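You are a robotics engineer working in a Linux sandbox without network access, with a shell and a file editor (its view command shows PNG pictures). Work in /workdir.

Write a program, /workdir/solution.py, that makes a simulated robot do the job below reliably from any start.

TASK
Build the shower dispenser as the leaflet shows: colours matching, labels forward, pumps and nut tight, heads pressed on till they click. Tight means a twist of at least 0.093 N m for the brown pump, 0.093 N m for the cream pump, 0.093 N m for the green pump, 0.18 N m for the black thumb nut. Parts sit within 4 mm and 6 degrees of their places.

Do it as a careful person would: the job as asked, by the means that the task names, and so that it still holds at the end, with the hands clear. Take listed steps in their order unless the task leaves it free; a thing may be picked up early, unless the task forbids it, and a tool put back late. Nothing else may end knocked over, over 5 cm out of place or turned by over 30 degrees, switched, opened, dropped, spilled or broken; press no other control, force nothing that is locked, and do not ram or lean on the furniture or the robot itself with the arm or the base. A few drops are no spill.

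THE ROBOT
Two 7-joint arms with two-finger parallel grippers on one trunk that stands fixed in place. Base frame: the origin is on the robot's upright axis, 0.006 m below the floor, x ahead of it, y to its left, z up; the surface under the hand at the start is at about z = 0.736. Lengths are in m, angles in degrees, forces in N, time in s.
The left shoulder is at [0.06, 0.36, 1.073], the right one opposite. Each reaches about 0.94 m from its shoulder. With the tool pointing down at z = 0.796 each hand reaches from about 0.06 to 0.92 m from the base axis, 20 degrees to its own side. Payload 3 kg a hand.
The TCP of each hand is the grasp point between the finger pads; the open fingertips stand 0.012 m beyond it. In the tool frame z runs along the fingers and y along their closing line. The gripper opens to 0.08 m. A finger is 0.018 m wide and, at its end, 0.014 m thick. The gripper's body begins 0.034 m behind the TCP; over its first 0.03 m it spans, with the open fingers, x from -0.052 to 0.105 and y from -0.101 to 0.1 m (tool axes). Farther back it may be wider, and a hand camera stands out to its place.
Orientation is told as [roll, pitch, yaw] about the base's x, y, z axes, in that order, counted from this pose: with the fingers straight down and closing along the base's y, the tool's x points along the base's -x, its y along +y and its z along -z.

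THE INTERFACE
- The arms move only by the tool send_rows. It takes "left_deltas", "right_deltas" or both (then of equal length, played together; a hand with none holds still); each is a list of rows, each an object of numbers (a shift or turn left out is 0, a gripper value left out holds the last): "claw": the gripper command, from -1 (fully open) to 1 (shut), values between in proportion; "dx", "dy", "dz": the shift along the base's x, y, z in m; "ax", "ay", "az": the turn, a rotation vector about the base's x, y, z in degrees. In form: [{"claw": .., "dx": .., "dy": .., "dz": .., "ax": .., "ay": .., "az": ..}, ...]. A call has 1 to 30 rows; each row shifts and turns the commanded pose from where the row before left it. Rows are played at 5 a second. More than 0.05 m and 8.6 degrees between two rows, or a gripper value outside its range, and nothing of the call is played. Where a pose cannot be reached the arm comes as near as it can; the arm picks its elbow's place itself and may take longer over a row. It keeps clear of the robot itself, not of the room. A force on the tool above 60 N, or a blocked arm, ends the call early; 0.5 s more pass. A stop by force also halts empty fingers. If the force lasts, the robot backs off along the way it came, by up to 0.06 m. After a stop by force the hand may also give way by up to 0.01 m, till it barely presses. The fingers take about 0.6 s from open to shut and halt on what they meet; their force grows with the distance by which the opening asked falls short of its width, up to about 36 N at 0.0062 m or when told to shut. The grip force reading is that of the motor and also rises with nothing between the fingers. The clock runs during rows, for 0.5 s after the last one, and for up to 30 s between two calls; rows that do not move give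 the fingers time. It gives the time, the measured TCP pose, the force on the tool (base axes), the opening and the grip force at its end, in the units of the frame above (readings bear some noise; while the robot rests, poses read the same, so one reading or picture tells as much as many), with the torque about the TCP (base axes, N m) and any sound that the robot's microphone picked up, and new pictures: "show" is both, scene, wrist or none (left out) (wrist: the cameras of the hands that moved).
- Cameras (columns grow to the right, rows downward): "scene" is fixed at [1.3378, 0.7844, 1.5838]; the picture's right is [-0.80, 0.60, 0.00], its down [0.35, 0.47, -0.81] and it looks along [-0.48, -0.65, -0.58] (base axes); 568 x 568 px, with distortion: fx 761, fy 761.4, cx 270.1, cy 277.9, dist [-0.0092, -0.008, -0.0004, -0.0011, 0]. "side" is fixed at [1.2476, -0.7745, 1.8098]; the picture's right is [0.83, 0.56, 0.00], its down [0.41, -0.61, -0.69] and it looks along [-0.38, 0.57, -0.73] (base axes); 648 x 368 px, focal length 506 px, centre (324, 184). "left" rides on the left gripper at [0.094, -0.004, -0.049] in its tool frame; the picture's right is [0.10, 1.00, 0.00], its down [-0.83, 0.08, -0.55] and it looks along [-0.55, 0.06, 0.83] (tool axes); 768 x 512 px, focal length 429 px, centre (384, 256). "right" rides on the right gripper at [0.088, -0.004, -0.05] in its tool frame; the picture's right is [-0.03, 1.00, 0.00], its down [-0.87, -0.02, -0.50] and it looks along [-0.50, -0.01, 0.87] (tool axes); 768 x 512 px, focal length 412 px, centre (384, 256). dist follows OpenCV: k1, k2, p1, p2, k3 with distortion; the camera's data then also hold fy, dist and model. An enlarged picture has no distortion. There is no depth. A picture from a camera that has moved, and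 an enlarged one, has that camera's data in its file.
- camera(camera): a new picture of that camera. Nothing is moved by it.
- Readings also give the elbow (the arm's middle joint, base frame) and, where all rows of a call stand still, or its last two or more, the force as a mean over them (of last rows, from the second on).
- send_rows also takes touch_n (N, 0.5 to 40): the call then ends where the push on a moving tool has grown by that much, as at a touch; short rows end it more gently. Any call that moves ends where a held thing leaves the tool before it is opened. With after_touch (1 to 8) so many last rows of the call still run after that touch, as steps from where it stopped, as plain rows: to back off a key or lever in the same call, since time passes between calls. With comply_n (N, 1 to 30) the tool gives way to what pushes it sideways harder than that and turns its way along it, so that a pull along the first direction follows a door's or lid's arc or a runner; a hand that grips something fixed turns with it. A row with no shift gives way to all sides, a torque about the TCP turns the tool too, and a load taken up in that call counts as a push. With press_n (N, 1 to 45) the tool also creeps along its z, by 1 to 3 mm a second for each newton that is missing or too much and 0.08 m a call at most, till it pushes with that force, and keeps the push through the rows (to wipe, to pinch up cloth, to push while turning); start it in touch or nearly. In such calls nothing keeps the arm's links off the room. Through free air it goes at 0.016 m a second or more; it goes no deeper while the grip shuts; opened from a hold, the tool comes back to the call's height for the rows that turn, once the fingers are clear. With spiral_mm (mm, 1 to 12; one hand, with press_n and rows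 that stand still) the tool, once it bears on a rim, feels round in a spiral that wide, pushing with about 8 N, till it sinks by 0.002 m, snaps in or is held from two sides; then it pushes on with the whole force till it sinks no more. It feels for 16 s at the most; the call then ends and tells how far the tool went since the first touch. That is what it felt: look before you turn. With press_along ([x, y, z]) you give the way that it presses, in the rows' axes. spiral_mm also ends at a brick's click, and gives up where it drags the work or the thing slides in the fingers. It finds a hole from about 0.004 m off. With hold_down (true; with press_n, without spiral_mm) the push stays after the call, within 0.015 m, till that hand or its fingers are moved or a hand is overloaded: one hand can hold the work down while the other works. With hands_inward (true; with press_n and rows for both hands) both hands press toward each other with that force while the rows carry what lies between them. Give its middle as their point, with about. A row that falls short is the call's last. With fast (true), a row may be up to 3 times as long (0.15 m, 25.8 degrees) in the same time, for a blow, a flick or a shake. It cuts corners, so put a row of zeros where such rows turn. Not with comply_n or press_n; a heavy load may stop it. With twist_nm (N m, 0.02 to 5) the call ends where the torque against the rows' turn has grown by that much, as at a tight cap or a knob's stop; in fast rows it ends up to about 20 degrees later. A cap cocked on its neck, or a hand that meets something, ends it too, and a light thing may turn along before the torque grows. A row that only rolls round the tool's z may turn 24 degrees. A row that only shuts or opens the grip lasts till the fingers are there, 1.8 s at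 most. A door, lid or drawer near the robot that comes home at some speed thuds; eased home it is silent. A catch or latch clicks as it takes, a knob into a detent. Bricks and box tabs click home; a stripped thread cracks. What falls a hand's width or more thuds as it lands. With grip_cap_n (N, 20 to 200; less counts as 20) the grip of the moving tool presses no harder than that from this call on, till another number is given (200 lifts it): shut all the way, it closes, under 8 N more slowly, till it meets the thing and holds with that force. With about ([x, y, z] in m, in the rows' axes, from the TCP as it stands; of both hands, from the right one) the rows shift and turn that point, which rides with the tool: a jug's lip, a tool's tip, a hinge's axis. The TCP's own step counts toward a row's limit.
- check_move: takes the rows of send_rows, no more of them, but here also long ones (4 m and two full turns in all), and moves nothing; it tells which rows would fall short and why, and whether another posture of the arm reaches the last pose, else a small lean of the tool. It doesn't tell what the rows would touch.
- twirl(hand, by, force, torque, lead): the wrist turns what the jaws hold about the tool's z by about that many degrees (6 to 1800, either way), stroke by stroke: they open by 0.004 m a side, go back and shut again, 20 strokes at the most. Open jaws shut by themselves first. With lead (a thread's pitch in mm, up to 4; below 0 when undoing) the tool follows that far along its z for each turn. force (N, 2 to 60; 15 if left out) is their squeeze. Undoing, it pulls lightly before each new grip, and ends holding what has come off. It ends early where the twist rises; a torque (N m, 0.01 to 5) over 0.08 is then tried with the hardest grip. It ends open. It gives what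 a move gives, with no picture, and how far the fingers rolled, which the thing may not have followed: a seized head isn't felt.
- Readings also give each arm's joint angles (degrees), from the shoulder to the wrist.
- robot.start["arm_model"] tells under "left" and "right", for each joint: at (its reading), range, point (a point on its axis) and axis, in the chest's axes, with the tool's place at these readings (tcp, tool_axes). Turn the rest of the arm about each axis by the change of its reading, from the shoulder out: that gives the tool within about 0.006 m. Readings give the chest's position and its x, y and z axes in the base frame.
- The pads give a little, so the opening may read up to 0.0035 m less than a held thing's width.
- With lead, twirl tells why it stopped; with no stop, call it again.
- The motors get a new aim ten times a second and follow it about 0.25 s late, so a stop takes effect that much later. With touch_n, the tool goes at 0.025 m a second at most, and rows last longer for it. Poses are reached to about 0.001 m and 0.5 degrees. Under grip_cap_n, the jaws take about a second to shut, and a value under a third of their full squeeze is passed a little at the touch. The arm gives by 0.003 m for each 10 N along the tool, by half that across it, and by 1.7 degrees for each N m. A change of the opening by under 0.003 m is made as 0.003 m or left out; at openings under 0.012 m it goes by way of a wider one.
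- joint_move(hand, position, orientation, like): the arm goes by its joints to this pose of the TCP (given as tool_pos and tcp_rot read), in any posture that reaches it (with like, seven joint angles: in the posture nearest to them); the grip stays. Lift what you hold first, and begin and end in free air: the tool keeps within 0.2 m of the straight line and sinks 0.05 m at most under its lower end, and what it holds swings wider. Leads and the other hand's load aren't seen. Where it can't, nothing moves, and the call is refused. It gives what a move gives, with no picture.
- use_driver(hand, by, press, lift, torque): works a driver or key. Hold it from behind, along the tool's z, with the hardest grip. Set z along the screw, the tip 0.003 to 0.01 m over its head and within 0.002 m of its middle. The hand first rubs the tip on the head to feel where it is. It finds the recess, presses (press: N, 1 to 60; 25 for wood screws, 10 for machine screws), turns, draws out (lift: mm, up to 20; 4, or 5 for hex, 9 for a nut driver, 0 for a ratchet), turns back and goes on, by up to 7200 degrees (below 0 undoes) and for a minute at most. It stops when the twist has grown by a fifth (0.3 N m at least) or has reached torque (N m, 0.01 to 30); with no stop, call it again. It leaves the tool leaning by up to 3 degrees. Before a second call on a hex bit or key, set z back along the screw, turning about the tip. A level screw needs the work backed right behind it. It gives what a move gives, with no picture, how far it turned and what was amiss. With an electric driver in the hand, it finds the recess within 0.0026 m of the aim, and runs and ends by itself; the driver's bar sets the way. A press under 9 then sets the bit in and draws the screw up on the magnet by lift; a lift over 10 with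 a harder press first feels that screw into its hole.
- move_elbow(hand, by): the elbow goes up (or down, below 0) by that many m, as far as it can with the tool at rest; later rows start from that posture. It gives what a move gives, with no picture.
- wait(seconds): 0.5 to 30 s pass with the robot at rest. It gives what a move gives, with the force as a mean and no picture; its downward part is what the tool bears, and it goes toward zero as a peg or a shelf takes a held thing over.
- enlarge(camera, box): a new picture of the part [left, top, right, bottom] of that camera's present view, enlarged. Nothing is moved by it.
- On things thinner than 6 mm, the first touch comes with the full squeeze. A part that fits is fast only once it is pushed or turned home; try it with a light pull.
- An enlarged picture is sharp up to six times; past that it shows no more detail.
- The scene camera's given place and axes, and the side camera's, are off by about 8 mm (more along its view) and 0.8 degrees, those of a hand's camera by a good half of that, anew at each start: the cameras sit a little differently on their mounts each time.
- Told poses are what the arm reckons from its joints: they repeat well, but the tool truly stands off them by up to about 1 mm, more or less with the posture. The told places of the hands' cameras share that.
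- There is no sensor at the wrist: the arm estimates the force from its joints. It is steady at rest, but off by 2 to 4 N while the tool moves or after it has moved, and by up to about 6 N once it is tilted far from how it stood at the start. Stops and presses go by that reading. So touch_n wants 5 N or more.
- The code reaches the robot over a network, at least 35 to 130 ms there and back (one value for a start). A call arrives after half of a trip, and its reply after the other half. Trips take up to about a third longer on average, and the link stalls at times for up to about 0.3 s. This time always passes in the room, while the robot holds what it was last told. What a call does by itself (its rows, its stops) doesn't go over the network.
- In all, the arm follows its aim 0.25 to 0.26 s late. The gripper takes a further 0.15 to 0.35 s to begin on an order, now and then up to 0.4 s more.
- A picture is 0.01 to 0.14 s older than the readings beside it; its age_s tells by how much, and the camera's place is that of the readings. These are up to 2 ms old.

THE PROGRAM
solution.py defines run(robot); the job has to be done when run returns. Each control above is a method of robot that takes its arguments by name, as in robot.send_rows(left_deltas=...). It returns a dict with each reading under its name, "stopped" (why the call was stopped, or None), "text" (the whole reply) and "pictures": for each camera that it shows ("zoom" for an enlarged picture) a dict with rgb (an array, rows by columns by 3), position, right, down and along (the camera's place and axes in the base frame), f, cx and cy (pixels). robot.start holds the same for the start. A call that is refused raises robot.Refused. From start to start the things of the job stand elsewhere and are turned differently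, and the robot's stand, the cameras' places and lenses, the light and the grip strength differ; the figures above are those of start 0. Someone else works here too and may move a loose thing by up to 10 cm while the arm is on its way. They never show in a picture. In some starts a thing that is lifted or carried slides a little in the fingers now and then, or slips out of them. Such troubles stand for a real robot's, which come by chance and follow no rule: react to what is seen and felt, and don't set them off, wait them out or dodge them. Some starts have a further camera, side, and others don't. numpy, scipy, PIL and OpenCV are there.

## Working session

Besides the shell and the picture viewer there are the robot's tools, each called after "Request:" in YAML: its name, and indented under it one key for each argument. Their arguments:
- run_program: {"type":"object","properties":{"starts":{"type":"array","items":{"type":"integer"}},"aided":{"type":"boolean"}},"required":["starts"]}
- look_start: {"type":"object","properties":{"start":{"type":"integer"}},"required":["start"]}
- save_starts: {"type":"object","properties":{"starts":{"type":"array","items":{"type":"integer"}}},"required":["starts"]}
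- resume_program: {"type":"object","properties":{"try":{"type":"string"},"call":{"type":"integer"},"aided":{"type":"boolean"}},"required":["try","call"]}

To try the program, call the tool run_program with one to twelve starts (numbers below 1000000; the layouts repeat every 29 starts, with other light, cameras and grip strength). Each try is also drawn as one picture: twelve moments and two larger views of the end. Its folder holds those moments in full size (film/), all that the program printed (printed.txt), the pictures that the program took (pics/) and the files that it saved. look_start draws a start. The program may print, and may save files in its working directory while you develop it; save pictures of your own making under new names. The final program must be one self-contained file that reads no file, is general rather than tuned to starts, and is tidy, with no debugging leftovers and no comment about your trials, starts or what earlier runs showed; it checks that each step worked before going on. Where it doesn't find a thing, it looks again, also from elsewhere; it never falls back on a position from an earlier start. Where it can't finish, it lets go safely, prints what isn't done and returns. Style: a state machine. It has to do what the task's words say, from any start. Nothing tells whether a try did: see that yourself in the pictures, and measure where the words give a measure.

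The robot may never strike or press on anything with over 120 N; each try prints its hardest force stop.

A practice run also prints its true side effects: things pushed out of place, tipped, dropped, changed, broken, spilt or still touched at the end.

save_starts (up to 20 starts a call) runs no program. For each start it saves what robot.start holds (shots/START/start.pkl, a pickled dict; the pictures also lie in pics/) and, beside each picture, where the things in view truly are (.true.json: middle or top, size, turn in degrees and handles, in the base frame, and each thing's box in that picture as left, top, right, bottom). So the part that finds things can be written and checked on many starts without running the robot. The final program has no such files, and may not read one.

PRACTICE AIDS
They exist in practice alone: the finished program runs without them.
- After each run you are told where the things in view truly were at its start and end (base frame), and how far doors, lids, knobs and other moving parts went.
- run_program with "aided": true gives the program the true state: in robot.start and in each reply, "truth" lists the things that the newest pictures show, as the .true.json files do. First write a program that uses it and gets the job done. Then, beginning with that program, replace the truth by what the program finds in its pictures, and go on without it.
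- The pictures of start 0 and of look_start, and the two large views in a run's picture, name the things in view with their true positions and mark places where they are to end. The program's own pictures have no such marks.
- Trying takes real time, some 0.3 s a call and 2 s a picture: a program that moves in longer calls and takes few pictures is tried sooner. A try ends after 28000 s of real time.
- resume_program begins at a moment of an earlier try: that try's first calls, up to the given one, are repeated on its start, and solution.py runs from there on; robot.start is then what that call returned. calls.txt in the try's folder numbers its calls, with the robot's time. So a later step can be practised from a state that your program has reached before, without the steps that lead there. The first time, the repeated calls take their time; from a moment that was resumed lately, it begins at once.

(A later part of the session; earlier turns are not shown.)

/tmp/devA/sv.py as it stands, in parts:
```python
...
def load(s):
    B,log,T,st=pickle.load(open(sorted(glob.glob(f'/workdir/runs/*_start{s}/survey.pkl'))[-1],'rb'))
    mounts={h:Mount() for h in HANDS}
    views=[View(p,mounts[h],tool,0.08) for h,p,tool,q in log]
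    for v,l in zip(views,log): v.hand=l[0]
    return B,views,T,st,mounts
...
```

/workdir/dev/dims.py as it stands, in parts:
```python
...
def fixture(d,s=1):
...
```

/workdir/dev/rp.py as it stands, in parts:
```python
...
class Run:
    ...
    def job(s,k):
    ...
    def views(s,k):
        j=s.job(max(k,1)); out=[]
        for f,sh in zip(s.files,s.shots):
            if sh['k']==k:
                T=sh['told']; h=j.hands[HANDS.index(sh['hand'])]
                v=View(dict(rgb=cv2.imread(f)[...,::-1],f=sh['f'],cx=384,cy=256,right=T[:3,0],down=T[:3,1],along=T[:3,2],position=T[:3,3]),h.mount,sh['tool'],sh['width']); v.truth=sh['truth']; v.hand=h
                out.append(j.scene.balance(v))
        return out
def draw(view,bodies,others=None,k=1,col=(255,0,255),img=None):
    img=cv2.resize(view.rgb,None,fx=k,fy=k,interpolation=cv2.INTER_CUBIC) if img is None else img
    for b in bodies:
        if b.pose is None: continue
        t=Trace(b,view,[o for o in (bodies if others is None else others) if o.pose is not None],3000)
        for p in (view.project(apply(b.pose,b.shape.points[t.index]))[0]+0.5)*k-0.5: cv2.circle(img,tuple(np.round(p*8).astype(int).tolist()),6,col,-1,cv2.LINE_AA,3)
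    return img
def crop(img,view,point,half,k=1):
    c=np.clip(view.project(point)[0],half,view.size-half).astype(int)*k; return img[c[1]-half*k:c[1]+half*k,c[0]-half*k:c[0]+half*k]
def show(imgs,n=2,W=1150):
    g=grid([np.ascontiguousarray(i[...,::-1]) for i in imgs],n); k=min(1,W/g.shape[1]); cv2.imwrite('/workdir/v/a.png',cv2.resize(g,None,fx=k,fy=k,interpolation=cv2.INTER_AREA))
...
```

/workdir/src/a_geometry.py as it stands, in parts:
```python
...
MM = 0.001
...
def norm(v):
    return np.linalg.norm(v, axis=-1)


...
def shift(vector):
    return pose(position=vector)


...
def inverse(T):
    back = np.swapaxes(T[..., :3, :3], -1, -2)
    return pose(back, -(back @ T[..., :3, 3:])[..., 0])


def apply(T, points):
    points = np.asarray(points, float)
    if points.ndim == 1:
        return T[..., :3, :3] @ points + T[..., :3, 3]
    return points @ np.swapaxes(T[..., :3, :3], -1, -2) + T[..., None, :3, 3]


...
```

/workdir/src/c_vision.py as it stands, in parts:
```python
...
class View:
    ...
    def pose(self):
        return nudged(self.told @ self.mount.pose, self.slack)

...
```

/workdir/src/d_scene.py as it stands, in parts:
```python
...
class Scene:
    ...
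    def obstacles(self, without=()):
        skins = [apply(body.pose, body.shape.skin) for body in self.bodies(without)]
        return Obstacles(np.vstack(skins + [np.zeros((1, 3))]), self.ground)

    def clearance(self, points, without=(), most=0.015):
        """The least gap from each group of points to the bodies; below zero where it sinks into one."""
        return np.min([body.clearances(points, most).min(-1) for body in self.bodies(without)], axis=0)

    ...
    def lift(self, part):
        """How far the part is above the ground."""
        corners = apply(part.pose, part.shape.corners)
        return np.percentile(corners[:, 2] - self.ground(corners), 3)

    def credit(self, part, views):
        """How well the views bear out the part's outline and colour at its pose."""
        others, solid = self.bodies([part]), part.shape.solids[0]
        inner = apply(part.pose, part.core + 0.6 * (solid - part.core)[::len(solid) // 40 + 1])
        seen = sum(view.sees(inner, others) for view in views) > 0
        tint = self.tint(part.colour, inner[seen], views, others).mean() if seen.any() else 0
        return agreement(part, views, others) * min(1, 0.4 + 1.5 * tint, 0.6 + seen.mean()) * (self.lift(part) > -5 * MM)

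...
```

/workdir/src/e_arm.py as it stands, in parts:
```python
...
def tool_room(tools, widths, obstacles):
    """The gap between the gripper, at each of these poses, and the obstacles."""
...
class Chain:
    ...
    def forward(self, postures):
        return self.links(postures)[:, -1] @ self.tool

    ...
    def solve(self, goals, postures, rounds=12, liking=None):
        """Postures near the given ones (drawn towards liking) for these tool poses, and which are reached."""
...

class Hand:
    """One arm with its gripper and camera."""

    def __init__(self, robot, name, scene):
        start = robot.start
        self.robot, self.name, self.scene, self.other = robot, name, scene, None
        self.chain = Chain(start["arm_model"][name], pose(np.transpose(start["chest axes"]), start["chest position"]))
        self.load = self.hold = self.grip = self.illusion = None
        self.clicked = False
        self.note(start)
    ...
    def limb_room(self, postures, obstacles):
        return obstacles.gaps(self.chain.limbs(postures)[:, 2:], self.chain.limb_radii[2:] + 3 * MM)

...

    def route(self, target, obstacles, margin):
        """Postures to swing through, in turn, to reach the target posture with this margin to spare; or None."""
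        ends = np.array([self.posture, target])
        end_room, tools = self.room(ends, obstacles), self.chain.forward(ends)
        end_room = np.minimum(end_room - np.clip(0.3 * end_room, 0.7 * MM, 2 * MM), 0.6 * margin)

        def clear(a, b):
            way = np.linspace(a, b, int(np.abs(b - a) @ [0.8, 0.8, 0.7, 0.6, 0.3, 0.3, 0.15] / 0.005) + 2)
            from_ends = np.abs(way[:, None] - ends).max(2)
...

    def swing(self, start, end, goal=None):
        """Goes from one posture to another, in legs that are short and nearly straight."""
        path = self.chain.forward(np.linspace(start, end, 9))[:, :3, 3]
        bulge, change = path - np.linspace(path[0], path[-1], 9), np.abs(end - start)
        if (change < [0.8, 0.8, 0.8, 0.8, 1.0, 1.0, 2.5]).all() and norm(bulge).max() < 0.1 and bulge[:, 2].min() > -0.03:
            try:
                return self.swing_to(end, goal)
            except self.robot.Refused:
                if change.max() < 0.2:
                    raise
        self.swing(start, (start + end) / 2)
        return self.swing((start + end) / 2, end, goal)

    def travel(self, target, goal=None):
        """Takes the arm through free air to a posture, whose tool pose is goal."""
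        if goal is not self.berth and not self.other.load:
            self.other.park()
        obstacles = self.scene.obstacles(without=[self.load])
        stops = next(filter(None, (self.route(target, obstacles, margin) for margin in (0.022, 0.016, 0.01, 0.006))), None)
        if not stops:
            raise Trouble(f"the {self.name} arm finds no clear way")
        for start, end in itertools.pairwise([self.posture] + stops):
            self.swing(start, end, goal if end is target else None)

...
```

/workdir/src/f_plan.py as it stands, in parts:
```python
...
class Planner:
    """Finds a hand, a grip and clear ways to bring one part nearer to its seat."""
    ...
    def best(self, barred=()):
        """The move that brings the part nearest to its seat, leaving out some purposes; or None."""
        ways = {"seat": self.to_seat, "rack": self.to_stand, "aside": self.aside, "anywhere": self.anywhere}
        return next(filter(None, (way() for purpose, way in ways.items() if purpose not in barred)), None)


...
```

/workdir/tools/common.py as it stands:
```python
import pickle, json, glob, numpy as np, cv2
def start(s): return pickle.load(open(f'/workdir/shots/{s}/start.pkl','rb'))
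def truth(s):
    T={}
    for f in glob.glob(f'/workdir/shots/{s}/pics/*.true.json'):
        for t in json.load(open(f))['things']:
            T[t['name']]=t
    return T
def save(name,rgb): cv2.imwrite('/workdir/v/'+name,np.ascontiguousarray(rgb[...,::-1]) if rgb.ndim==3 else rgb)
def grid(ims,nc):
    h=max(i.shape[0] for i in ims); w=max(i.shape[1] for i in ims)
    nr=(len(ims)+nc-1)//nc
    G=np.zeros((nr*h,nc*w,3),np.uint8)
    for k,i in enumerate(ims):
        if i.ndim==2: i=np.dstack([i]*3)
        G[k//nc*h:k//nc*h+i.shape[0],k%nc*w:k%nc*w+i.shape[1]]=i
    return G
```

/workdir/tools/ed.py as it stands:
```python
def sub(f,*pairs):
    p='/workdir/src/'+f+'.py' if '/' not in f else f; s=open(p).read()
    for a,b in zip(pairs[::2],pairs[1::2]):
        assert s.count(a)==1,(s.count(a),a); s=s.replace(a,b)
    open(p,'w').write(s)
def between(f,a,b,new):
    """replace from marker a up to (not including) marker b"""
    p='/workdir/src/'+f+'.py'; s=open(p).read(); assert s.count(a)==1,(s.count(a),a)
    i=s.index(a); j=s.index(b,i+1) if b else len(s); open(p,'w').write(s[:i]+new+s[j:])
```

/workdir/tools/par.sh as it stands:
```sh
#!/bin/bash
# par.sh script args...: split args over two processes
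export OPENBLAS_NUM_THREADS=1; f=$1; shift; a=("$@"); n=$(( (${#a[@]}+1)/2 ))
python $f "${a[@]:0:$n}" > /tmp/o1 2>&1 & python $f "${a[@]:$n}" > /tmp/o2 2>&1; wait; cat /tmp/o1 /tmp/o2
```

```bash
cd /workdir; python tools/lg.py 030_start28 -q | tail -48
```

```text
53 PLAN cbo seat right lean 0 w 21.3 cost 1.0 [ 0. 0. 96.]
59 INSER cbo misfit 0.2 0.0 0.2 False pecks 1
67 PLAN cpu seat left lean 0 w 29.2 cost 0.8 [ 0. 0. 18.]
73 INSER cpu misfit 0.8 4.8 0.2 False pecks 1
75 SCREW cpu misfit 0.3 1.1 0.0 cpu 0
81 PLAN bpu rack left lean 90 w 29.2 cost 2.4 [0. 5. 8.]
87 INSER bpu misfit 365.9 -15.7 0.2 False pecks 1
92 PLAN bpu seat left lean 0 w 29.2 cost 0.9 [ 0. 0. 18.]
98 INSER bpu misfit 0.6 4.9 0.2 False pecks 1
100 SCREW bpu misfit 1.0 1.1 0.0 cpu 0
106 PLAN gpu rack left lean 80 w 6.2 cost 4.9 [-1. 3. 43.]
112 INSER gpu misfit 243.9 -18.5 0.3 False pecks 1
117 PLAN gpu seat left lean 0 w 29.2 cost 0.8 [ 0. 0. 18.]
123 INSER gpu misfit 1.9 5.1 0.1 False pecks 1
125 SCREW gpu misfit 1.0 0.8 0.0 cpu 0
132 PLAN spl seat right lean 10 w 2.0 cost 1.7 [ 32. -22. 18.]
136 #339 r joint   z 0.9238 F [-0.9, 0.5, 2.0] w 0.0 g 23.1 STOP stopped: the held thing left the tool |
136 Trouble: the steel plate slipped out of the fingers
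139 SEARC spl tilt 6.0/5 err [0.4 0.1 0.3] yaw 0.2 cpu 2
143 PLAN spl rake right [-123. -103. 0.]
146 INSPE spl LOST[0.829, -0.213, 0.748]
148 SEARC spl tilt 0.0/0 err [0.2 0.3 0.4] yaw -0.5 cpu 2
152 PLAN spl seat right lean 10 w 2.0 cost 1.7 [ 32. -22. 18.]
154 #374 r [0.0, 0.0, 10.0] {touch_n: 15} z 0.7696 F [-0.8, -0.9, -1.0] w 0.0 g 26.6 STOP row 1: the held thing left the tool |
154 Trouble: the steel plate slipped out of the fingers
157 SEARC spl tilt 0.0/0 err [-0.3 0.1 0.4] yaw 0.4 cpu 4
161 PLAN spl seat right lean 10 w 2.0 cost 1.7 [ 32. -22. 18.]
167 INSER spl misfit 0.6 0.6 0.1 False pecks 1
174 PLAN bnu seat left lean 0 w 22.8 cost 1.3 [ 0. 0. 16.]
180 INSER bnu misfit 0.4 7.6 0.2 False pecks 1
182 SCREW bnu misfit 1.3 2.1 0.0 cpu 0
188 PLAN che spot left lean 20 w 23.7 cost 2.8 [-2. 2. 21.]
194 #483 l [0.0, 0.0, -41.0] {touch_n: 6} z 0.7900 F [2.5, -0.7, -1.0] w 0.0 g 26.9 STOP row 4: the held thing left the tool |
194 Trouble: the cream head slipped out of the fingers
197 SEARC che tilt 0.0/0 err [ 0.2 -0.5 0. ] yaw -0.3 cpu 2
201 PLAN che seat right lean 0 w 23.7 cost 0.7 [ 0. 0. 16.]
207 INSER che misfit 1.5 2.3 0.2 False pecks 1
208 #515 r [0.0, 0.0, -45.0] {touch_n: 22} z 0.8774 F [-1.0, -0.2, 0.0] w 22.7 g 34.0 STOP row 5: touch | heard: snap
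215 PLAN ghe spot left lean 10 w 23.7 cost 1.3 [ 1. -1. 19.]
226 PLAN ghe seat left lean 0 w 23.7 cost 0.8 [ 0. 0. 16.]
232 INSER ghe misfit 0.5 1.4 0.3 False pecks 1
233 #575 l [0.0, 0.0, -45.0] {touch_n: 22} z 0.8773 F [0.4, 1.6, 1.4] w 22.7 g 33.7 STOP row 5: touch | heard: snap
240 PLAN bhe spot left lean 0 w 50.2 cost 4.5 [ 0. -14. 17.]
251 PLAN bhe seat right lean 0 w 23.7 cost 0.7 [ 0. 0. 16.]
257 INSER bhe misfit 1.4 1.8 0.2 False pecks 1
258 #634 r [0.0, 0.0, -45.0] {touch_n: 22} z 0.8776 F [0.4, 0.1, -0.6] w 22.7 g 34.1 STOP row 5: touch | heard: snap
264 The dispenser is built.
264 END t=1592 real 1980
```

```bash
cd /workdir; sed -n '366,373p' runs/030_start14/calls.txt | cut -c1-300; grep -l 'slipped' runs/*/log.txt; cd dev; cat t36.py; cat > t46.py <<'E'
# carry routes as they were planned: heights and lengths
from rp import *
for name in sys.argv[1:]:
    R=Run(name); o=[]
    for k,(st,d) in enumerate(R.snaps[:-1]):
        if st!='carry' or R.snaps[k+1][0]!='aim': continue
        j=R.job(k+1); h=next(h for h in j.hands if h.load); target=h.posture
        j=R.job(k); obs=j.scene.obstacles([h.load]); t=time.time()
        stops=next(filter(None,(h.route(target,obs,m) for m in (0.022,0.016,0.01,0.006))),None)
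        if not stops: o.append(f'{k}:none'); continue
        q=np.vstack([np.linspace(a,b,20) for a,b in itertools.pairwise([h.posture]+stops)]); P=h.chain.forward(q)[:,:3,3]
        o.append('%d%s:%d h%d l%d/%d'%(k,h.load.kind[:2],len(stops),(P[:,2].max()-j.scene.fixture.pose[2,3])*100,norm(np.diff(P,axis=0)).sum()*100,norm(P[0]-P[-1])*100)+('(%ds)'%(time.time()-t))*(time.time()-t>3))
    print(name,*o,sep='  ')
E
../tools/par.sh t46.py 030_start3 030_start7 030_start14 030_start28
```

```text
366 879.4 s send_rows
367 881.9 s send_rows
368 882.0 s camera
369 884.0 s joint_move
370 885.3 s joint_move
371 886.9 s joint_move
372 887.0 s camera
373 889.3 s joint_move
runs/028_start1/log.txt
runs/030_start14/log.txt
runs/030_start28/log.txt
from rp import *
for a in sys.argv[1:]:
    s,k=a.split(':'); k=int(k); R=Run(s if '_' in s else '027_start'+s); j=R.job(k); S=j.scene; p=j.part
    m=Planner(S,j.hands,p).best(True); h=m.hand; O=S.obstacles([h.load]); target=m.place_posture if h.load else m.pick_posture
    if not h.load: h.width=m.opening
    ends=np.array([h.posture,target]); tools=h.chain.forward(ends)
    print(a,R.snaps[k][0],p.name,m.purpose,'room',(h.room(ends,O)/MM).round(1),'tool',(tool_room(tools,h.width,O)/MM).round(1),'limb',(h.limb_room(ends,O)/MM).round(1),np.degrees(ends).round())
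    for t,q in zip(tools,ends):
        up=h.chain.solve(shift(np.outer(np.arange(0,0.13,0.015),Z))@t,q)[0]; print('   up',(h.room(up,O)/MM).round(1),(50*np.abs(up-q).max(1)).round(1))
    t0=time.time()
    try: print([len(h.route(target,O,m) or []) for m in (0.022,0.016,0.01,0.006)],time.time()-t0)
    except Trouble as e: print(e,time.time()-t0)
030_start3  28he:2 h20 l55/38  41bo:3 h28 l53/29  54bo:3 h28 l56/32  67bo:4 h62 l118/17  80pu:3 h24 l50/18  95pu:3 h25 l48/23  106pu:2 h25 l47/39  126pu:2 h20 l45/32  140pl:2 h22 l29/16  153nu:2 h21 l43/29  167he:2 h18 l24/17  181he:2 h19 l35/26  196he:2 h18 l41/31
030_start7  20he:1 h7 l27/27  33he:2 h12 l15/7  46bo:2 h20 l37/31  59bo:2 h20 l47/40  72bo:3 h28 l37/13  85pu:3 h30 l79/41  99pu:2 h7 l17/15  110pu:3 h29 l88/54  121pu:2 h24 l32/24  135pu:2 h10 l28/20  146pu:2 h28 l52/27  157pu:2 h20 l27/24  175pl:2 h21 l30/18  188nu:2 h12 l25/21  199nu:1 h15 l21/20  213he:1 h12 l15/15  224he:2 h17 l29/26  248he:2 h22 l36/23  263he:2 h17 l27/20
030_start14  22bo:2 h21 l19/13  35bo:3 h30 l58/32  48bo:2 h28 l52/36  61pu:2 h25 l40/32  75pu:2 h24 l45/29  89pu:2 h26 l40/23  100pu:3 h25 l45/31  115pl:2 h22 l32/19  126pl:1 h17 l0/0
030_start28  18pu:3 h31 l67/22  31bo:2 h20 l15/9  44bo:3 h28 l53/29  57bo:2 h27 l45/30  71pu:2 h24 l38/30  85pu:3 h21 l50/29  96pu:2 h24 l43/36  110pu:3 h24 l32/13  121pu:1 h19 l24/24  165pl:2 h21 l36/23  178nu:2 h20 l37/25  192he:3 h20 l78/51  205he:2 h17 l31/23  219he:5 h28 l87/23  230he:2 h17 l34/26  244he:3 h19 l61/32  255he:2 h17 l22/16
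```

View /workdir/runs/030_start14/film.png

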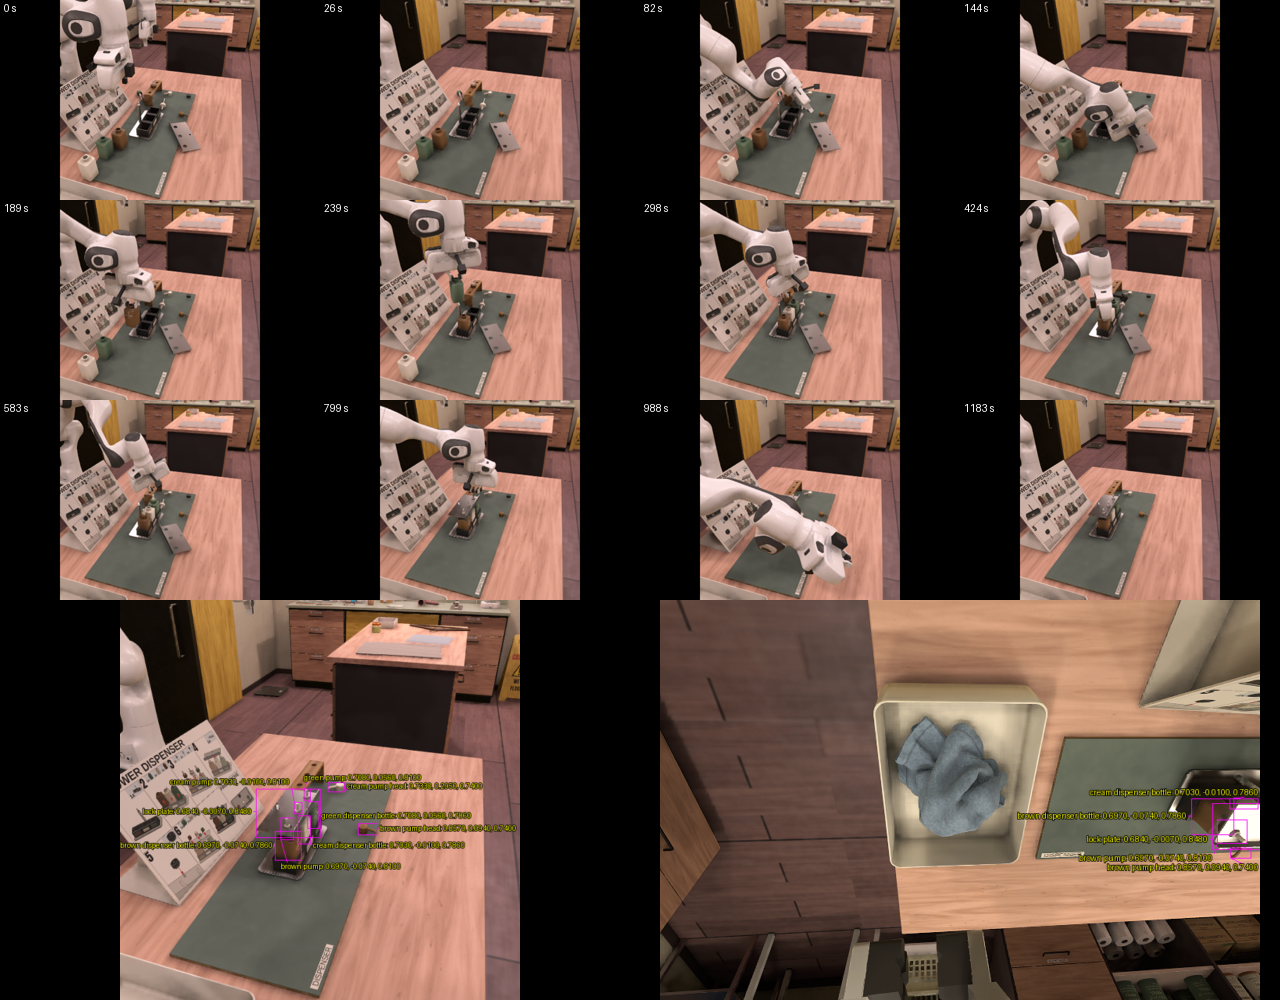

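```bash
cd /workdir; cat > solution.py <<'E'
import numpy as np
def run(robot):
    r=robot.joint_move(hand='left',position=[0.45,0.5,1.15],orientation=[0,0,0]); p=np.array([0.45,0.5,1.15]); s=1
    for d,yaw in ((0.01,0),(0.03,0),(0.05,0),(0.08,0),(0.12,0),(0.2,0),(0.3,0),(0.0,30),(0,0),(0,90),(0.08,0)):
        s=-s; p=p+[0,s*d,0]
        n=robot.joint_move(hand='left',position=p.tolist(),orientation=[0,0,yaw],like=r['left_joint angles'])
        print(d,yaw,round(n['clock']-r['clock'],2),np.subtract(n['left_joint angles'],r['left_joint angles']).round().tolist()); r=n
    print(n['text'][:200])
    n=robot.wait(seconds=0.5); print(n['clock']-r['clock'])
E
```

```text
(no output)
```

Request:
run_program:
  starts: [0]
  aided: true

```text
start 0: the program ran to its end; ended at 19 s after 13 calls; force stops 0; side effects: none; picture: runs/031_start0/film.png
truly, at the start (base frame, m): brown dispenser bottle middle [0.706, -0.244, 0.791], turned 164.0 degrees; cream dispenser bottle middle [0.661, -0.431, 0.759], turned -171.0 degrees; green dispenser bottle middle [0.763, -0.188, 0.791], turned -144.0 degrees; lock plate middle [0.885, -0.047, 0.753], turned -122.0 degrees; brown pump middle [0.794, 0.072, 0.76], turned -75.0 degrees; cream pump middle [0.581, 0.054, 0.751], turned 37.0 degrees; green pump middle [0.597, 0.198, 0.76], turned -72.0 degrees; black thumb nut middle [0.88, 0.155, 0.744], turned -157.0 degrees; brown pump head middle [0.71, 0.221, 0.754], turned -96.0 degrees; cream pump head middle [0.724, 0.287, 0.754], turned -102.0 degrees; green pump head middle [0.727, 0.145, 0.754], turned 70.0 degrees; shower dispenser leaflet middle [0.452, -0.058, 0.86], turned 96.0 degrees; dispenser holder middle [0.709, -0.029, 0.805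], turned 96.0 degrees; dispenser work board middle [0.739, -0.026, 0.775], turned 96.0 degrees
truly, at the end (base frame, m): brown dispenser bottle middle [0.706, -0.244, 0.791], turned 164.0 degrees; cream dispenser bottle middle [0.661, -0.431, 0.759], turned -171.0 degrees; green dispenser bottle middle [0.763, -0.188, 0.791], turned -144.0 degrees; lock plate middle [0.885, -0.047, 0.753], turned -122.0 degrees; brown pump middle [0.794, 0.072, 0.76], turned -75.0 degrees; cream pump middle [0.581, 0.054, 0.751], turned 37.0 degrees; green pump middle [0.597, 0.198, 0.76], turned -72.0 degrees; black thumb nut middle [0.88, 0.155, 0.744], turned -157.0 degrees; brown pump head middle [0.71, 0.221, 0.754], turned -96.0 degrees; cream pump head middle [0.724, 0.287, 0.754], turned -102.0 degrees; green pump head middle [0.727, 0.145, 0.754], turned 70.0 degrees; shower dispenser leaflet middle [0.452, -0.058, 0.86], turned 96.0 degrees; dispenser holder middle [0.709, -0.029, 0.805], turned 96.0 degrees; dispenser work board middle [0.739, -0.026, 0.775], turned 96.0 degrees
0.01 0 1.5 [0.0, -0.0, 1.0, 0.0, 0.0, 0.0, 1.0]
0.03 0 0.8 [-1.0, 2.0, -2.0, -2.0, -1.0, -0.0, -3.0]
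0.05 0 0.9 [2.0, -3.0, 4.0, 3.0, 1.0, 0.0, 6.0]
0.08 0 1.0 [-3.0, 5.0, -7.0, -5.0, -2.0, -0.0, -9.0]
0.12 0 1.0 [4.0, -6.0, 10.0, 6.0, 3.0, 1.0, 13.0]
0.2 0 1.3 [-1.0, 12.0, -22.0, -13.0, -4.0, -1.0, -21.0]
0.3 0 1.7 [3.0, -13.0, 33.0, 13.0, 11.0, 1.0, 30.0]
0.0 30 1.4 [-22.0, -3.0, 18.0, -0.0, 10.0, 1.0, 21.0]
0 0 1.3 [21.0, 3.0, -17.0, 0.0, -10.0, -1.0, -21.0]
0 90 2.5 [-63.0, -24.0, 44.0, -3.0, 36.0, 15.0, 57.0]
0.08 0 2.3 [53.0, 24.0, -27.0, 1.0, -27.0, -15.0, -54.0]
clock: 18.0
left_tool_pos: [0.45, 0.2493, 1.1497]
left_tcp_rot: [0.1, 0.1, -0.1]
left_ft_force: [0.0, -2.0, -0.3]
left_ft_torque: [0.16, -0.02, 0.05]
left_gripper_width: 0.08
left_grip_force: 0.0
left
1.0
```

```bash
cd /workdir/tools; cat > /tmp/e4.py <<'E'
from ed import *
between('e_arm','    def route(self','    def swing(self','')
sub('e_arm','''class Hand:
''','''class Router:
    """Finds postures through which an arm gets to a target posture with a margin to spare."""

    LEVERS, STRIDE = np.array([0.8, 0.8, 0.7, 0.6, 0.3, 0.3, 0.15]), 0.18

    def __init__(self, hand, target, obstacles, margin):
        self.hand, self.chain, self.obstacles, self.margin = hand, hand.chain, obstacles, margin
        self.ends, self.random = np.array([hand.posture, target]), hand.scene.random
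        room = hand.room(self.ends, obstacles)
        self.end_room = np.minimum(room - np.clip(0.3 * room, 0.7 * MM, 2 * MM), 0.6 * margin)

    def between(self, a, b, step):
        return np.linspace(a, b, int(np.abs(b - a) @ self.LEVERS / step) + 2)

    def needed(self, postures):
        from_ends = np.abs(postures[:, None] - self.ends).max(2)
        return np.minimum((self.end_room + 2 * self.margin * from_ends).min(1), self.margin)

    def clear(self, a, b):
        way = self.between(a, b, 0.005)
        needed = self.needed(way)
        batches = [slice(k, None, 20) for k in (10, 0, 5, 15)] + [needed < 0.015]
        return all((self.hand.room(way[k], self.obstacles) >= needed[k]).all() for k in batches if len(way[k]))

    def over_the_top(self):
        """The straight way, or else one that leads through raised copies of its ends."""
        (start, target), tools = self.ends, self.chain.forward(self.ends)
        if self.clear(start, target):
            return [start, target]
        for tools[:, 2, 3] in tools[:, 2, 3].max() + np.array([0.0, 0.05, 0.12, 0.2, 0.3]):
            first, second = self.chain.solve(tools, self.ends)[0]
            for stops in ([first], [second], [first, second]):
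                if all(itertools.starmap(self.clear, itertools.pairwise([start, *stops, target]))):
                    return [start, *stops, target]
        return None

    def by_trial(self):
        """A way found by growing a tree of random stops from each end."""
        start, target = self.ends
        trees = [[[start]], [[target]]]
        for attempt in range(240):
            stop = start + self.random.random(7) * (target - start) + self.random.normal(size=7) * 0.3
            stop[1] -= 0.4 * self.random.random()
            stop = np.clip(stop, self.chain.low + 0.2, self.chain.high - 0.2)
            trails, grown = [min(tree, key=lambda trail: norm(trail[-1] - stop)) for tree in trees], attempt % 2
            if stop[3] > 0.6 and self.clear(trails[grown][-1], stop):
                trees[grown].append(trails[grown] + [stop])
                if self.clear(stop, trails[1 - grown][-1]):
                    return trails[0] + [stop] + trails[1][::-1]
        return None

    def lowered(self, stops):
        """The same way for carrying: in short strides, drawn tight, and as low as the obstacles let it be."""
        def strain(trios):
            points = self.chain.forward(trios.reshape(-1, 7))[:, :3, 3].reshape(3, -1, 3)
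            stretch = np.diff(np.concatenate([trios * self.LEVERS, 1.5 * points], -1), axis=0)
            return np.square(stretch).sum((0, 2)) + 0.3 * np.maximum(points[1, :, 2], floor)

        path = np.vstack([stops[0]] + [self.between(a, b, self.STRIDE)[1:] for a, b in itertools.pairwise(stops)])
        floor = self.chain.forward(self.ends)[:, 2, 3].min()
        for attempt in range(12 * (len(path) - 2)):
            k = np.arange(1 + attempt % min(2, len(path) - 2), len(path) - 1, 2)
            tried = path[k] + self.random.random((len(k), 1)) * ((path[k - 1] + path[k + 1]) / 2 - path[k])
            offsets = self.random.normal(-0.5 * Z, size=(len(k), 3)) * self.random.uniform(0, 0.02)
            tried = self.chain.solve(shift(offsets) @ self.chain.forward(tried), tried, 2)[0]
            trios = np.array([path[k - 1], tried, path[k + 1]])
            better = np.flatnonzero(strain(trios) < strain(path[[k - 1, k, k + 1]]))
            if len(better):
                way = np.linspace(trios[::2, better], tried[better], 7)[1:].reshape(-1, 7)
                spare = self.hand.room(way, self.obstacles) - self.needed(way)
                better = better[spare.reshape(12, -1).min(0) > 2 * MM]
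                path[k[better]] = tried[better]
            k = self.random.choice(k)
            if len(path) > 3 and len(self.between(*path[[k - 1, k + 1]], self.STRIDE)) == 2 \\
                    and self.clear(*path[[k - 1, k + 1]]):
                path = np.delete(path, k, 0)
        return list(path)

    def stops(self):
        stops = self.over_the_top() or self.by_trial()
        return self.lowered(stops) if stops and self.hand.load else stops


class Hand:
''',
'''        stops = next(filter(None, (self.route(target, obstacles, margin) for margin in (0.022, 0.016, 0.01, 0.006))), None)
''','''        routers = (Router(self, target, obstacles, margin) for margin in (0.022, 0.016, 0.01, 0.006))
        stops = next(filter(None, map(Router.stops, routers)), None)
''','''itertools.pairwise([self.posture] + stops):
            self.swing(start, end, goal if end is target else None)''','''itertools.pairwise(stops):
            self.swing(start, end, goal if end is stops[-1] else None)''')
sub('/workdir/dev/t46.py','h.route(target,obs,m)','Router(h,target,obs,m).stops()','[h.posture]+stops','stops')
E
PYTHONPATH=. python /tmp/e4.py; cd ../dev; ../tools/par.sh t46.py 030_start3 030_start7 030_start14 030_start28; cat > t36.py <<'E'
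from rp import *
for a in sys.argv[1:]:
    s,k=a.split(':'); k=int(k); R=Run(s); j=R.job(k); S=j.scene; p=j.part
    m=Planner(S,j.hands,p).best(); h=m.hand; O=S.obstacles([h.load]); target=m.place_posture if h.load else m.pick_posture
    if not h.load: h.width=m.opening
    ends=np.array([h.posture,target]); tools=h.chain.forward(ends)
    print(a,R.snaps[k][0],p.name,m.purpose,'room',(h.room(ends,O)/MM).round(1),'tool',(tool_room(tools,h.width,O)/MM).round(1),'limb',(h.limb_room(ends,O)/MM).round(1),np.degrees(ends).round())
    t0=time.time(); st=next(filter(None,(Router(h,target,O,m).stops() for m in (0.022,0.016,0.01,0.006))),None)
    print(st and h.chain.forward(np.array(st))[:,:3,3].round(2).T,time.time()-t0)
E
OPENBLAS_NUM_THREADS=1 python t36.py 030_start14:139
```

```text
030_start3  28he:12 h12 l42/38  41bo:11 h22 l34/29  54bo:11 h26 l41/32  67bo:14 h23 l42/17  80pu:19 h19 l39/18  95pu:20 h20 l30/23  106pu:8 h21 l39/39  126pu:20 h20 l37/32  140pl:8 h18 l20/16  153nu:12 h17 l35/29  167he:8 h18 l19/17  181he:11 h18 l29/26  196he:10 h18 l33/31
030_start7  20he:8 h7 l27/27  33he:7 h8 l9/7  46bo:7 h16 l31/31  59bo:7 h16 l41/40  72bo:10 h23 l25/13  85pu:19 h19 l47/41  99pu:3 h7 l15/15  110pu:18 h18 l62/54  121pu:5 h20 l25/24  135pu:9 h6 l23/20  146pu:21 h16 l34/27  157pu:9 h19 l26/24  175pl:8 h17 l21/18  188nu:11 h12 l24/21  199nu:5 h15 l21/20  213he:5 h12 l15/15  224he:5 h17 l27/26  248he:6 h18 l25/23  263he:10 h17 l24/20
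030_start14  22bo:9 h17 l14/13  35bo:15 h23 l40/32  48bo:14 h23 l47/36  61pu:10 h21 l33/32  75pu:13 h20 l33/29  89pu:13 h21 l24/23  100pu:9 h24 l36/31  115pl:9 h18 l25/19  126pl:2 h17 l0/0
030_start28  18pu:23 h19 l25/22(4s)  31bo:6 h16 l10/9  44bo:11 h21 l34/29  57bo:11 h21 l38/30  71pu:10 h20 l31/30  85pu:21 h16 l36/29  96pu:11 h21 l39/36  110pu:15 h19 l19/13  121pu:7 h19 l24/24  165pl:6 h17 l26/23  178nu:5 h16 l27/25  192he:12 h17 l59/51  205he:10 h17 l26/23  219he:30 h11 l53/23(5s)  230he:7 h17 l27/26  244he:19 h12 l40/32  255he:8 h17 l17/16
030_start14:139 carry black nut spot room [25.  17.3] tool [25.  17.3] limb [25. 25.] [[   2.   57.    3.   76.    4.   28.  -16.]
 [  40.   70.    6.   48.   10.   71. -121.]]
[[ 0.86  0.84  0.83  0.82  0.81  0.79  0.77  0.73  0.69  0.64  0.6   0.59]
 [ 0.3   0.25  0.2   0.15  0.11  0.06  0.01 -0.05 -0.11 -0.15 -0.19 -0.19]
 [ 0.81  0.79  0.8   0.85  0.85  0.87  0.89  0.92  0.9   0.87  0.86  0.79]] 0.6574387550354004
```

```bash
cd /workdir/tools; cat > /tmp/e5.py <<'E'
from ed import *
sub('e_arm','''            better = np.flatnonzero(strain(trios) < strain(path[[k - 1, k, k + 1]]))
''','''            better = np.flatnonzero((cost(trios) < cost(path[[k - 1, k, k + 1]])) & (self.chain.strain(tried) < 1.2))
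''','def strain(trios):','def cost(trios):')
E
PYTHONPATH=. python /tmp/e5.py; cd ../dev; cat > t47.py <<'E'
from rp import *
out=[]
for name in sys.argv[1:]:
    R=Run(name)
    for k,(st,d) in enumerate(R.snaps[:-1]):
        if st=='search' or (st=='inspect' and d['part'][0]=='nut'):
            vs=R.views(k)[-4:]; j=R.job(k+1); p=j.part
            if p.pose is None: continue
            S=j.scene; sol=apply(p.pose,p.shape.solids[0])
            print(name,k,st,p.name,len(vs),'credit %.2f'%S.credit(p,vs),[round(float(S.credit(p,[v])),2) for v in vs],'lift %.1f'%(S.lift(p)/MM),'clear %.1f'%(S.clearance(sol,[p])/MM),apply(inverse(S.table),p.centre).round(2))
            v=max(vs,key=lambda v:S.credit(p,[v])); out.append(crop(draw(v,[p],k=2),v,p.centre,50,2))
show(out,6)
E
OPENBLAS_NUM_THREADS=1 python t47.py 030_start14 030_start28 030_start7 028_start1
```

```text
030_start14 133 inspect black nut 2 credit 0.70 [0.68, 0.67] lift 0.0 clear 4.5 [ 0.32 -0.14  0.02]
030_start14 142 search black nut 2 credit 0.66 [0.0, 0.66] lift 144.0 clear -5.4 [-0.22  0.25  0.16]
030_start14 143 inspect black nut 2 credit 0.45 [0.38, 0.18] lift 5.8 clear 15.0 [-0.32  0.38  0.02]
030_start14 147 search black nut 2 credit 0.51 [0.51, 0.0] lift 5.9 clear 15.0 [-0.22  0.38  0.02]
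030_start14 150 search black nut 2 credit 0.44 [0.0, 0.44] lift -0.7 clear 15.0 [-0.68  0.39  0.01]
030_start14 153 search black nut 4 credit 0.56 [0.56, 0.0, 0.0, 0.0] lift 0.8 clear 15.0 [-0.29 -0.45  0.01]
030_start14 156 search black nut 4 credit 0.46 [0.0, 0.0, 0.46, 0.0] lift -0.2 clear 15.0 [0.23 0.42 0.01]
030_start14 159 search black nut 4 credit 0.49 [0.0, 0.49, 0.0, 0.0] lift 5.0 clear 15.0 [-0.26 -0.45  0.02]
030_start14 162 search black nut 2 credit 0.50 [0.5, 0.0] lift -1.0 clear 15.0 [-0.43 -0.45  0.01]
030_start14 165 search black nut 4 credit 0.46 [0.0, 0.0, 0.46, 0.0] lift -0.8 clear -3.1 [-0.   -0.05  0.02]
030_start14 166 inspect black nut 2 credit 0.51 [0.51, 0.0] lift 48.8 clear -5.1 [-0.09 -0.02  0.07]
030_start14 168 inspect black nut 2 credit 0.48 [0.0, 0.48] lift 2.0 clear -2.9 [0.01 0.05 0.02]
030_start14 170 inspect black nut 2 credit 0.51 [0.19, 0.52] lift 41.8 clear -12.8 [0.   0.19 0.05]
030_start14 174 search black nut 2 credit 0.54 [0.54, 0.0] lift -1.6 clear -3.9 [-0.1   0.    0.02]
030_start28 139 search steel plate 2 credit 0.79 [0.73, 0.82] lift -0.5 clear -0.4 [-0.17 -0.18  0.01]
030_start28 148 search steel plate 2 credit 0.84 [0.69, 0.91] lift 0.0 clear -0.0 [-0.19 -0.16  0.01]
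030_start28 157 search steel plate 4 credit 0.73 [0.71, 0.7, 0.72, 0.64] lift -0.0 clear -0.0 [-0.19 -0.16  0.01]
030_start28 172 inspect black nut 2 credit 0.59 [0.56, 0.59] lift 0.0 clear 4.2 [ 0.2  -0.1   0.02]
030_start28 183 inspect black nut 2 credit 0.73 [0.7, 0.71] lift 104.8 clear 3.4 [0.   0.04 0.12]
030_start28 197 search cream head 2 credit 0.81 [0.79, 0.77] lift 0.0 clear -0.0 [-0.2   0.07  0.02]
030_start7 11 search steel plate 2 credit 0.49 [0.56, 0.18] lift 63.6 clear -41.6 [-0.02  0.2   0.07]
030_start7 167 search steel plate 4 credit 0.74 [0.3, 0.17, 0.9, 0.66] lift 0.0 clear -0.0 [-0.1  -0.16  0.01]
030_start7 182 inspect black nut 2 credit 0.78 [0.75, 0.75] lift 0.0 clear 4.3 [ 0.19 -0.16  0.02]
030_start7 192 inspect black nut 2 credit 0.80 [0.82, 0.72] lift 67.7 clear 3.2 [0.21 0.05 0.09]
030_start7 204 inspect black nut 2 credit 0.73 [0.72, 0.69] lift 106.9 clear 3.7 [0.   0.04 0.13]
028_start1 22 search cream pump 2 credit 0.81 [0.88, 0.19] lift 2.7 clear 5.1 [0.18 0.13 0.02]
028_start1 74 search cream bottle 2 credit 0.82 [0.79, 0.82] lift 0.5 clear -0.0 [-0.18 -0.05  0.05]
```

View /workdir/v/a.png

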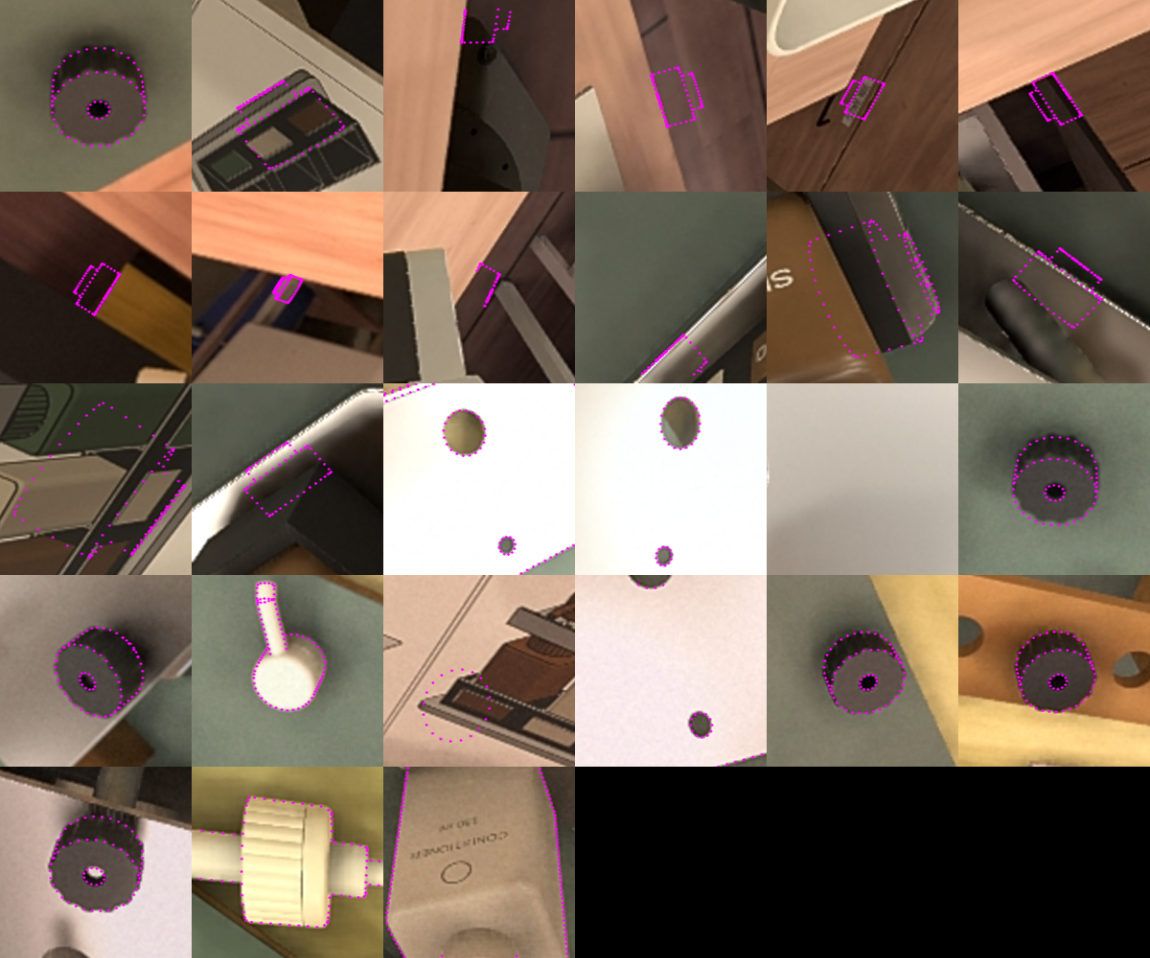

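```bash
cd /workdir; python tools/lg.py 030_start28 141 148 -v; python tools/lg.py 030_start7 1 16 -v;  python tools/lg.py 030_start14 1 14 -v | grep -v 'w: '; python tools/lg.py 030_start3 1 25 -v | grep -v 'w: '
```

```text
143 PLAN spl rake right [-123. -103. 0.]
144 #351 r  {w: 8.0} z 0.7970 F [-0.9, 0.5, -1.6] w 8.0 g 0.1  |
144 APPRO spl tilt 5.5/5 err [ 0.4 -0.1 0.4] yaw 0.2 cpu 0
145 #353 r [0.0, 0.0, -40.0] {touch_n: 7} z 0.7578 F [-0.9, 0.8, -0.7] w 8.0 g 0.1  |
145 #354 r [-63.1, -53.0, 0.0] {touch_n: 8} z 0.7577 F [0.0, 1.8, -1.6] w 8.0 g 0.0 STOP row 8: touch |
145 #355 r [2.3, 1.9, 0.0] {touch_n: 15} z 0.7568 F [-0.7, 0.5, -1.7] w 8.0 g 0.0  |
145 #356 r [0.0, 0.0, 40.0] {touch_n: 15} z 0.7975 F [0.1, 0.9, -0.8] w 8.0 g 0.0  |
146 INSPE spl LOST[0.829, -0.213, 0.748]
148 SEARC spl tilt 0.0/0 err [0.2 0.3 0.4] yaw -0.5 cpu 2
2 INSPE spl tilt 0.0/0 err [-0.5 0.9 0.2] yaw -0.0
4 PLAN spl rake right [-52. 30. 0.]
5 #35 r  {w: 8.0} z 0.8395 F [-0.3, 0.7, -0.1] w 7.3 g 0.0  |
5 #37 r  {w: 8.0} z 0.7920 F [0.0, 1.7, -0.5] w 7.3 g 0.0  |
5 APPRO spl tilt 0.0/0 err [-0.5 0.9 0.2] yaw -0.0 cpu 0
6 #39 r [0.0, 0.0, -40.0] {touch_n: 7} z 0.7521 F [-0.6, 0.9, 2.7] w 7.3 g 0.1  |
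6 #40 r [-52.0, 30.0, 0.0] {touch_n: 8} z 0.7534 F [2.3, -1.2, 3.5] w 7.3 g 0.0  |
6 #41 r [2.6, -1.5, 0.0] {touch_n: 15} z 0.7526 F [0.3, 0.9, 3.6] w 7.3 g 0.0  |
6 #42 r [0.0, 0.0, 40.0] {touch_n: 15} z 0.7923 F [-1.4, 0.7, -1.7] w 7.3 g 0.0  |
7 INSPE spl tilt 23.2/0 err [-174.1 52.3 28.6] yaw 69.3
9 INSPE spl LOST[0.883, -0.148, 0.737]
11 SEARC spl tilt 2.8/0 err [-363.1 6.7 58.9] yaw 68.7 cpu 2
12 INSPE spl tilt 10.2/0 err [-434.8 60.1 155.8] yaw 68.4
14 INSPE che tilt 0.0/0 err [-0.4 0.4 -0.2] yaw -0.5
16 PLAN che spot right lean 20 w 6.3 cost 4.5 [ -0. -27. 19.]
2 INSPE spl tilt 5.0/5 err [0.4 0.1 1.2] yaw 0.3
4 PLAN spl rake right [-52. -30. 0.] cpu 11
5 APPRO spl tilt 5.0/5 err [-1.8 -2. 1.2] yaw 0.3 cpu 0
6 #37 r [-2.1, -2.1, -40.0] {touch_n: 7} z 0.7543 F [-1.4, -1.4, 0.7] w 7.6 g 0.0  |
6 #38 r [-52.0, -30.0, 0.0] {touch_n: 8} z 0.7543 F [-0.6, -2.4, 0.6] w 7.6 g 0.1 STOP row 7: touch |
6 #39 r [2.6, 1.5, 0.0] {touch_n: 15} z 0.7535 F [-1.2, -2.2, -0.4] w 7.6 g 0.1  |
6 #40 r [0.0, 0.0, 40.0] {touch_n: 15} z 0.7936 F [-0.7, -2.1, 0.4] w 7.6 g 0.0  |
7 INSPE spl tilt 0.0/0 err [1.2 0.7 0.5] yaw 0.1
10 PLAN spl rake right [-26. -15. 0.] cpu 13
11 APPRO spl tilt 0.0/0 err [1.2 0.7 0.5] yaw 0.1 cpu 0
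12 #50 r [0.0, 0.0, -40.0] {touch_n: 7} z 0.7538 F [-1.3, -2.4, 0.4] w 7.6 g 0.1  |
12 #51 r [-26.0, -15.0, 0.0] {touch_n: 8} z 0.7552 F [1.1, -2.5, 1.2] w 7.4 g 0.0  |
12 #52 r [2.6, 1.5, 0.0] {touch_n: 15} z 0.7534 F [-1.1, -2.8, 0.1] w 7.6 g 0.1  |
12 #53 r [0.0, 0.0, 40.0] {touch_n: 15} z 0.7941 F [-1.0, -2.4, -1.4] w 7.6 g 0.0  |
13 INSPE spl tilt 0.0/0 err [ 0.9 -0.2 0.5] yaw -0.1
2 INSPE bpu tilt 89.4/90 err [ 0.3 0.6 -0.5] yaw -90.4
4 PLAN bpu shove right [-17. -10. 0.] cpu 27
5 APPRO bpu tilt 89.4/90 err [ 0.3 0.6 -0.5] yaw -90.4 cpu 0
6 #39 r [0.0, 0.0, -40.0] {touch_n: 7} z 0.7511 F [-1.4, 1.4, 1.2] w 25.8 g 0.1  |
6 #41 r [-17.3, -10.0, 0.0] {touch_n: 8} z 0.7502 F [-2.1, 0.5, -0.1] w 3.0 g 54.0  |
6 #43 r [2.6, 1.5, 0.0] {touch_n: 15} z 0.7504 F [-3.3, 0.8, 0.2] w 17.9 g 0.0  |
6 #44 r [0.0, 0.0, 40.0] {touch_n: 15} z 0.7902 F [-2.0, 0.2, -2.3] w 17.9 g 0.1  |
7 INSPE bpu tilt 86.2/86 err [ 0.6 0.3 -0.2] yaw -168.5
10 INSPE ghe tilt 0.0/0 err [0.3 0.8 1. ] yaw 0.6
12 PLAN ghe rake right [-23. -19. 0.]
13 APPRO ghe tilt 0.0/0 err [-0.3 1.1 1. ] yaw -1.4 cpu 0
14 #65 r [-0.2, -0.7, -40.0] {touch_n: 7} z 0.7647 F [-2.2, 1.5, -0.1] w 8.0 g 0.1  |
14 #66 r [-23.0, -19.3, 0.0] {touch_n: 8} z 0.7639 F [-0.5, 1.0, 0.9] w 8.0 g 0.0  |
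14 #67 r [2.3, 1.9, 0.0] {touch_n: 15} z 0.7640 F [0.3, 1.9, 0.4] w 8.0 g 0.1  |
14 #68 r [0.0, 0.0, 40.0] {touch_n: 15} z 0.8039 F [0.4, -1.0, -0.1] w 8.0 g 0.1  |
15 INSPE ghe tilt 0.0/0 err [-0.1 0.9 1. ] yaw -0.0
18 PLAN ghe rake right [-20. 3. 0.]
19 APPRO ghe tilt 0.0/0 err [-0.9 0.5 1. ] yaw -1.0 cpu 0
20 #77 r [-1.0, -0.8, -40.0] {touch_n: 7} z 0.7604 F [-2.0, 0.5, 2.6] w 8.0 g 0.0  |
20 #78 r [-19.7, 3.5, 0.0] {touch_n: 8} z 0.7609 F [-0.3, 0.9, 1.3] w 8.0 g 0.1  |
20 #79 r [3.0, -0.5, 0.0] {touch_n: 15} z 0.7596 F [-1.0, 0.2, 2.7] w 8.0 g 0.0  |
20 #80 r [0.0, 0.0, 40.0] {touch_n: 15} z 0.7996 F [-0.8, -0.9, -0.2] w 8.0 g 0.1  |
21 INSPE ghe tilt 0.0/0 err [0.9 0.9 1. ] yaw 0.1
24 PLAN ghe spot right lean 20 w 25.6 cost 2.2 [-1. 2. 20.]
25 APPRO ghe tilt 0.0/0 err [1. 1. 1.] yaw 0.5 cpu 0
```

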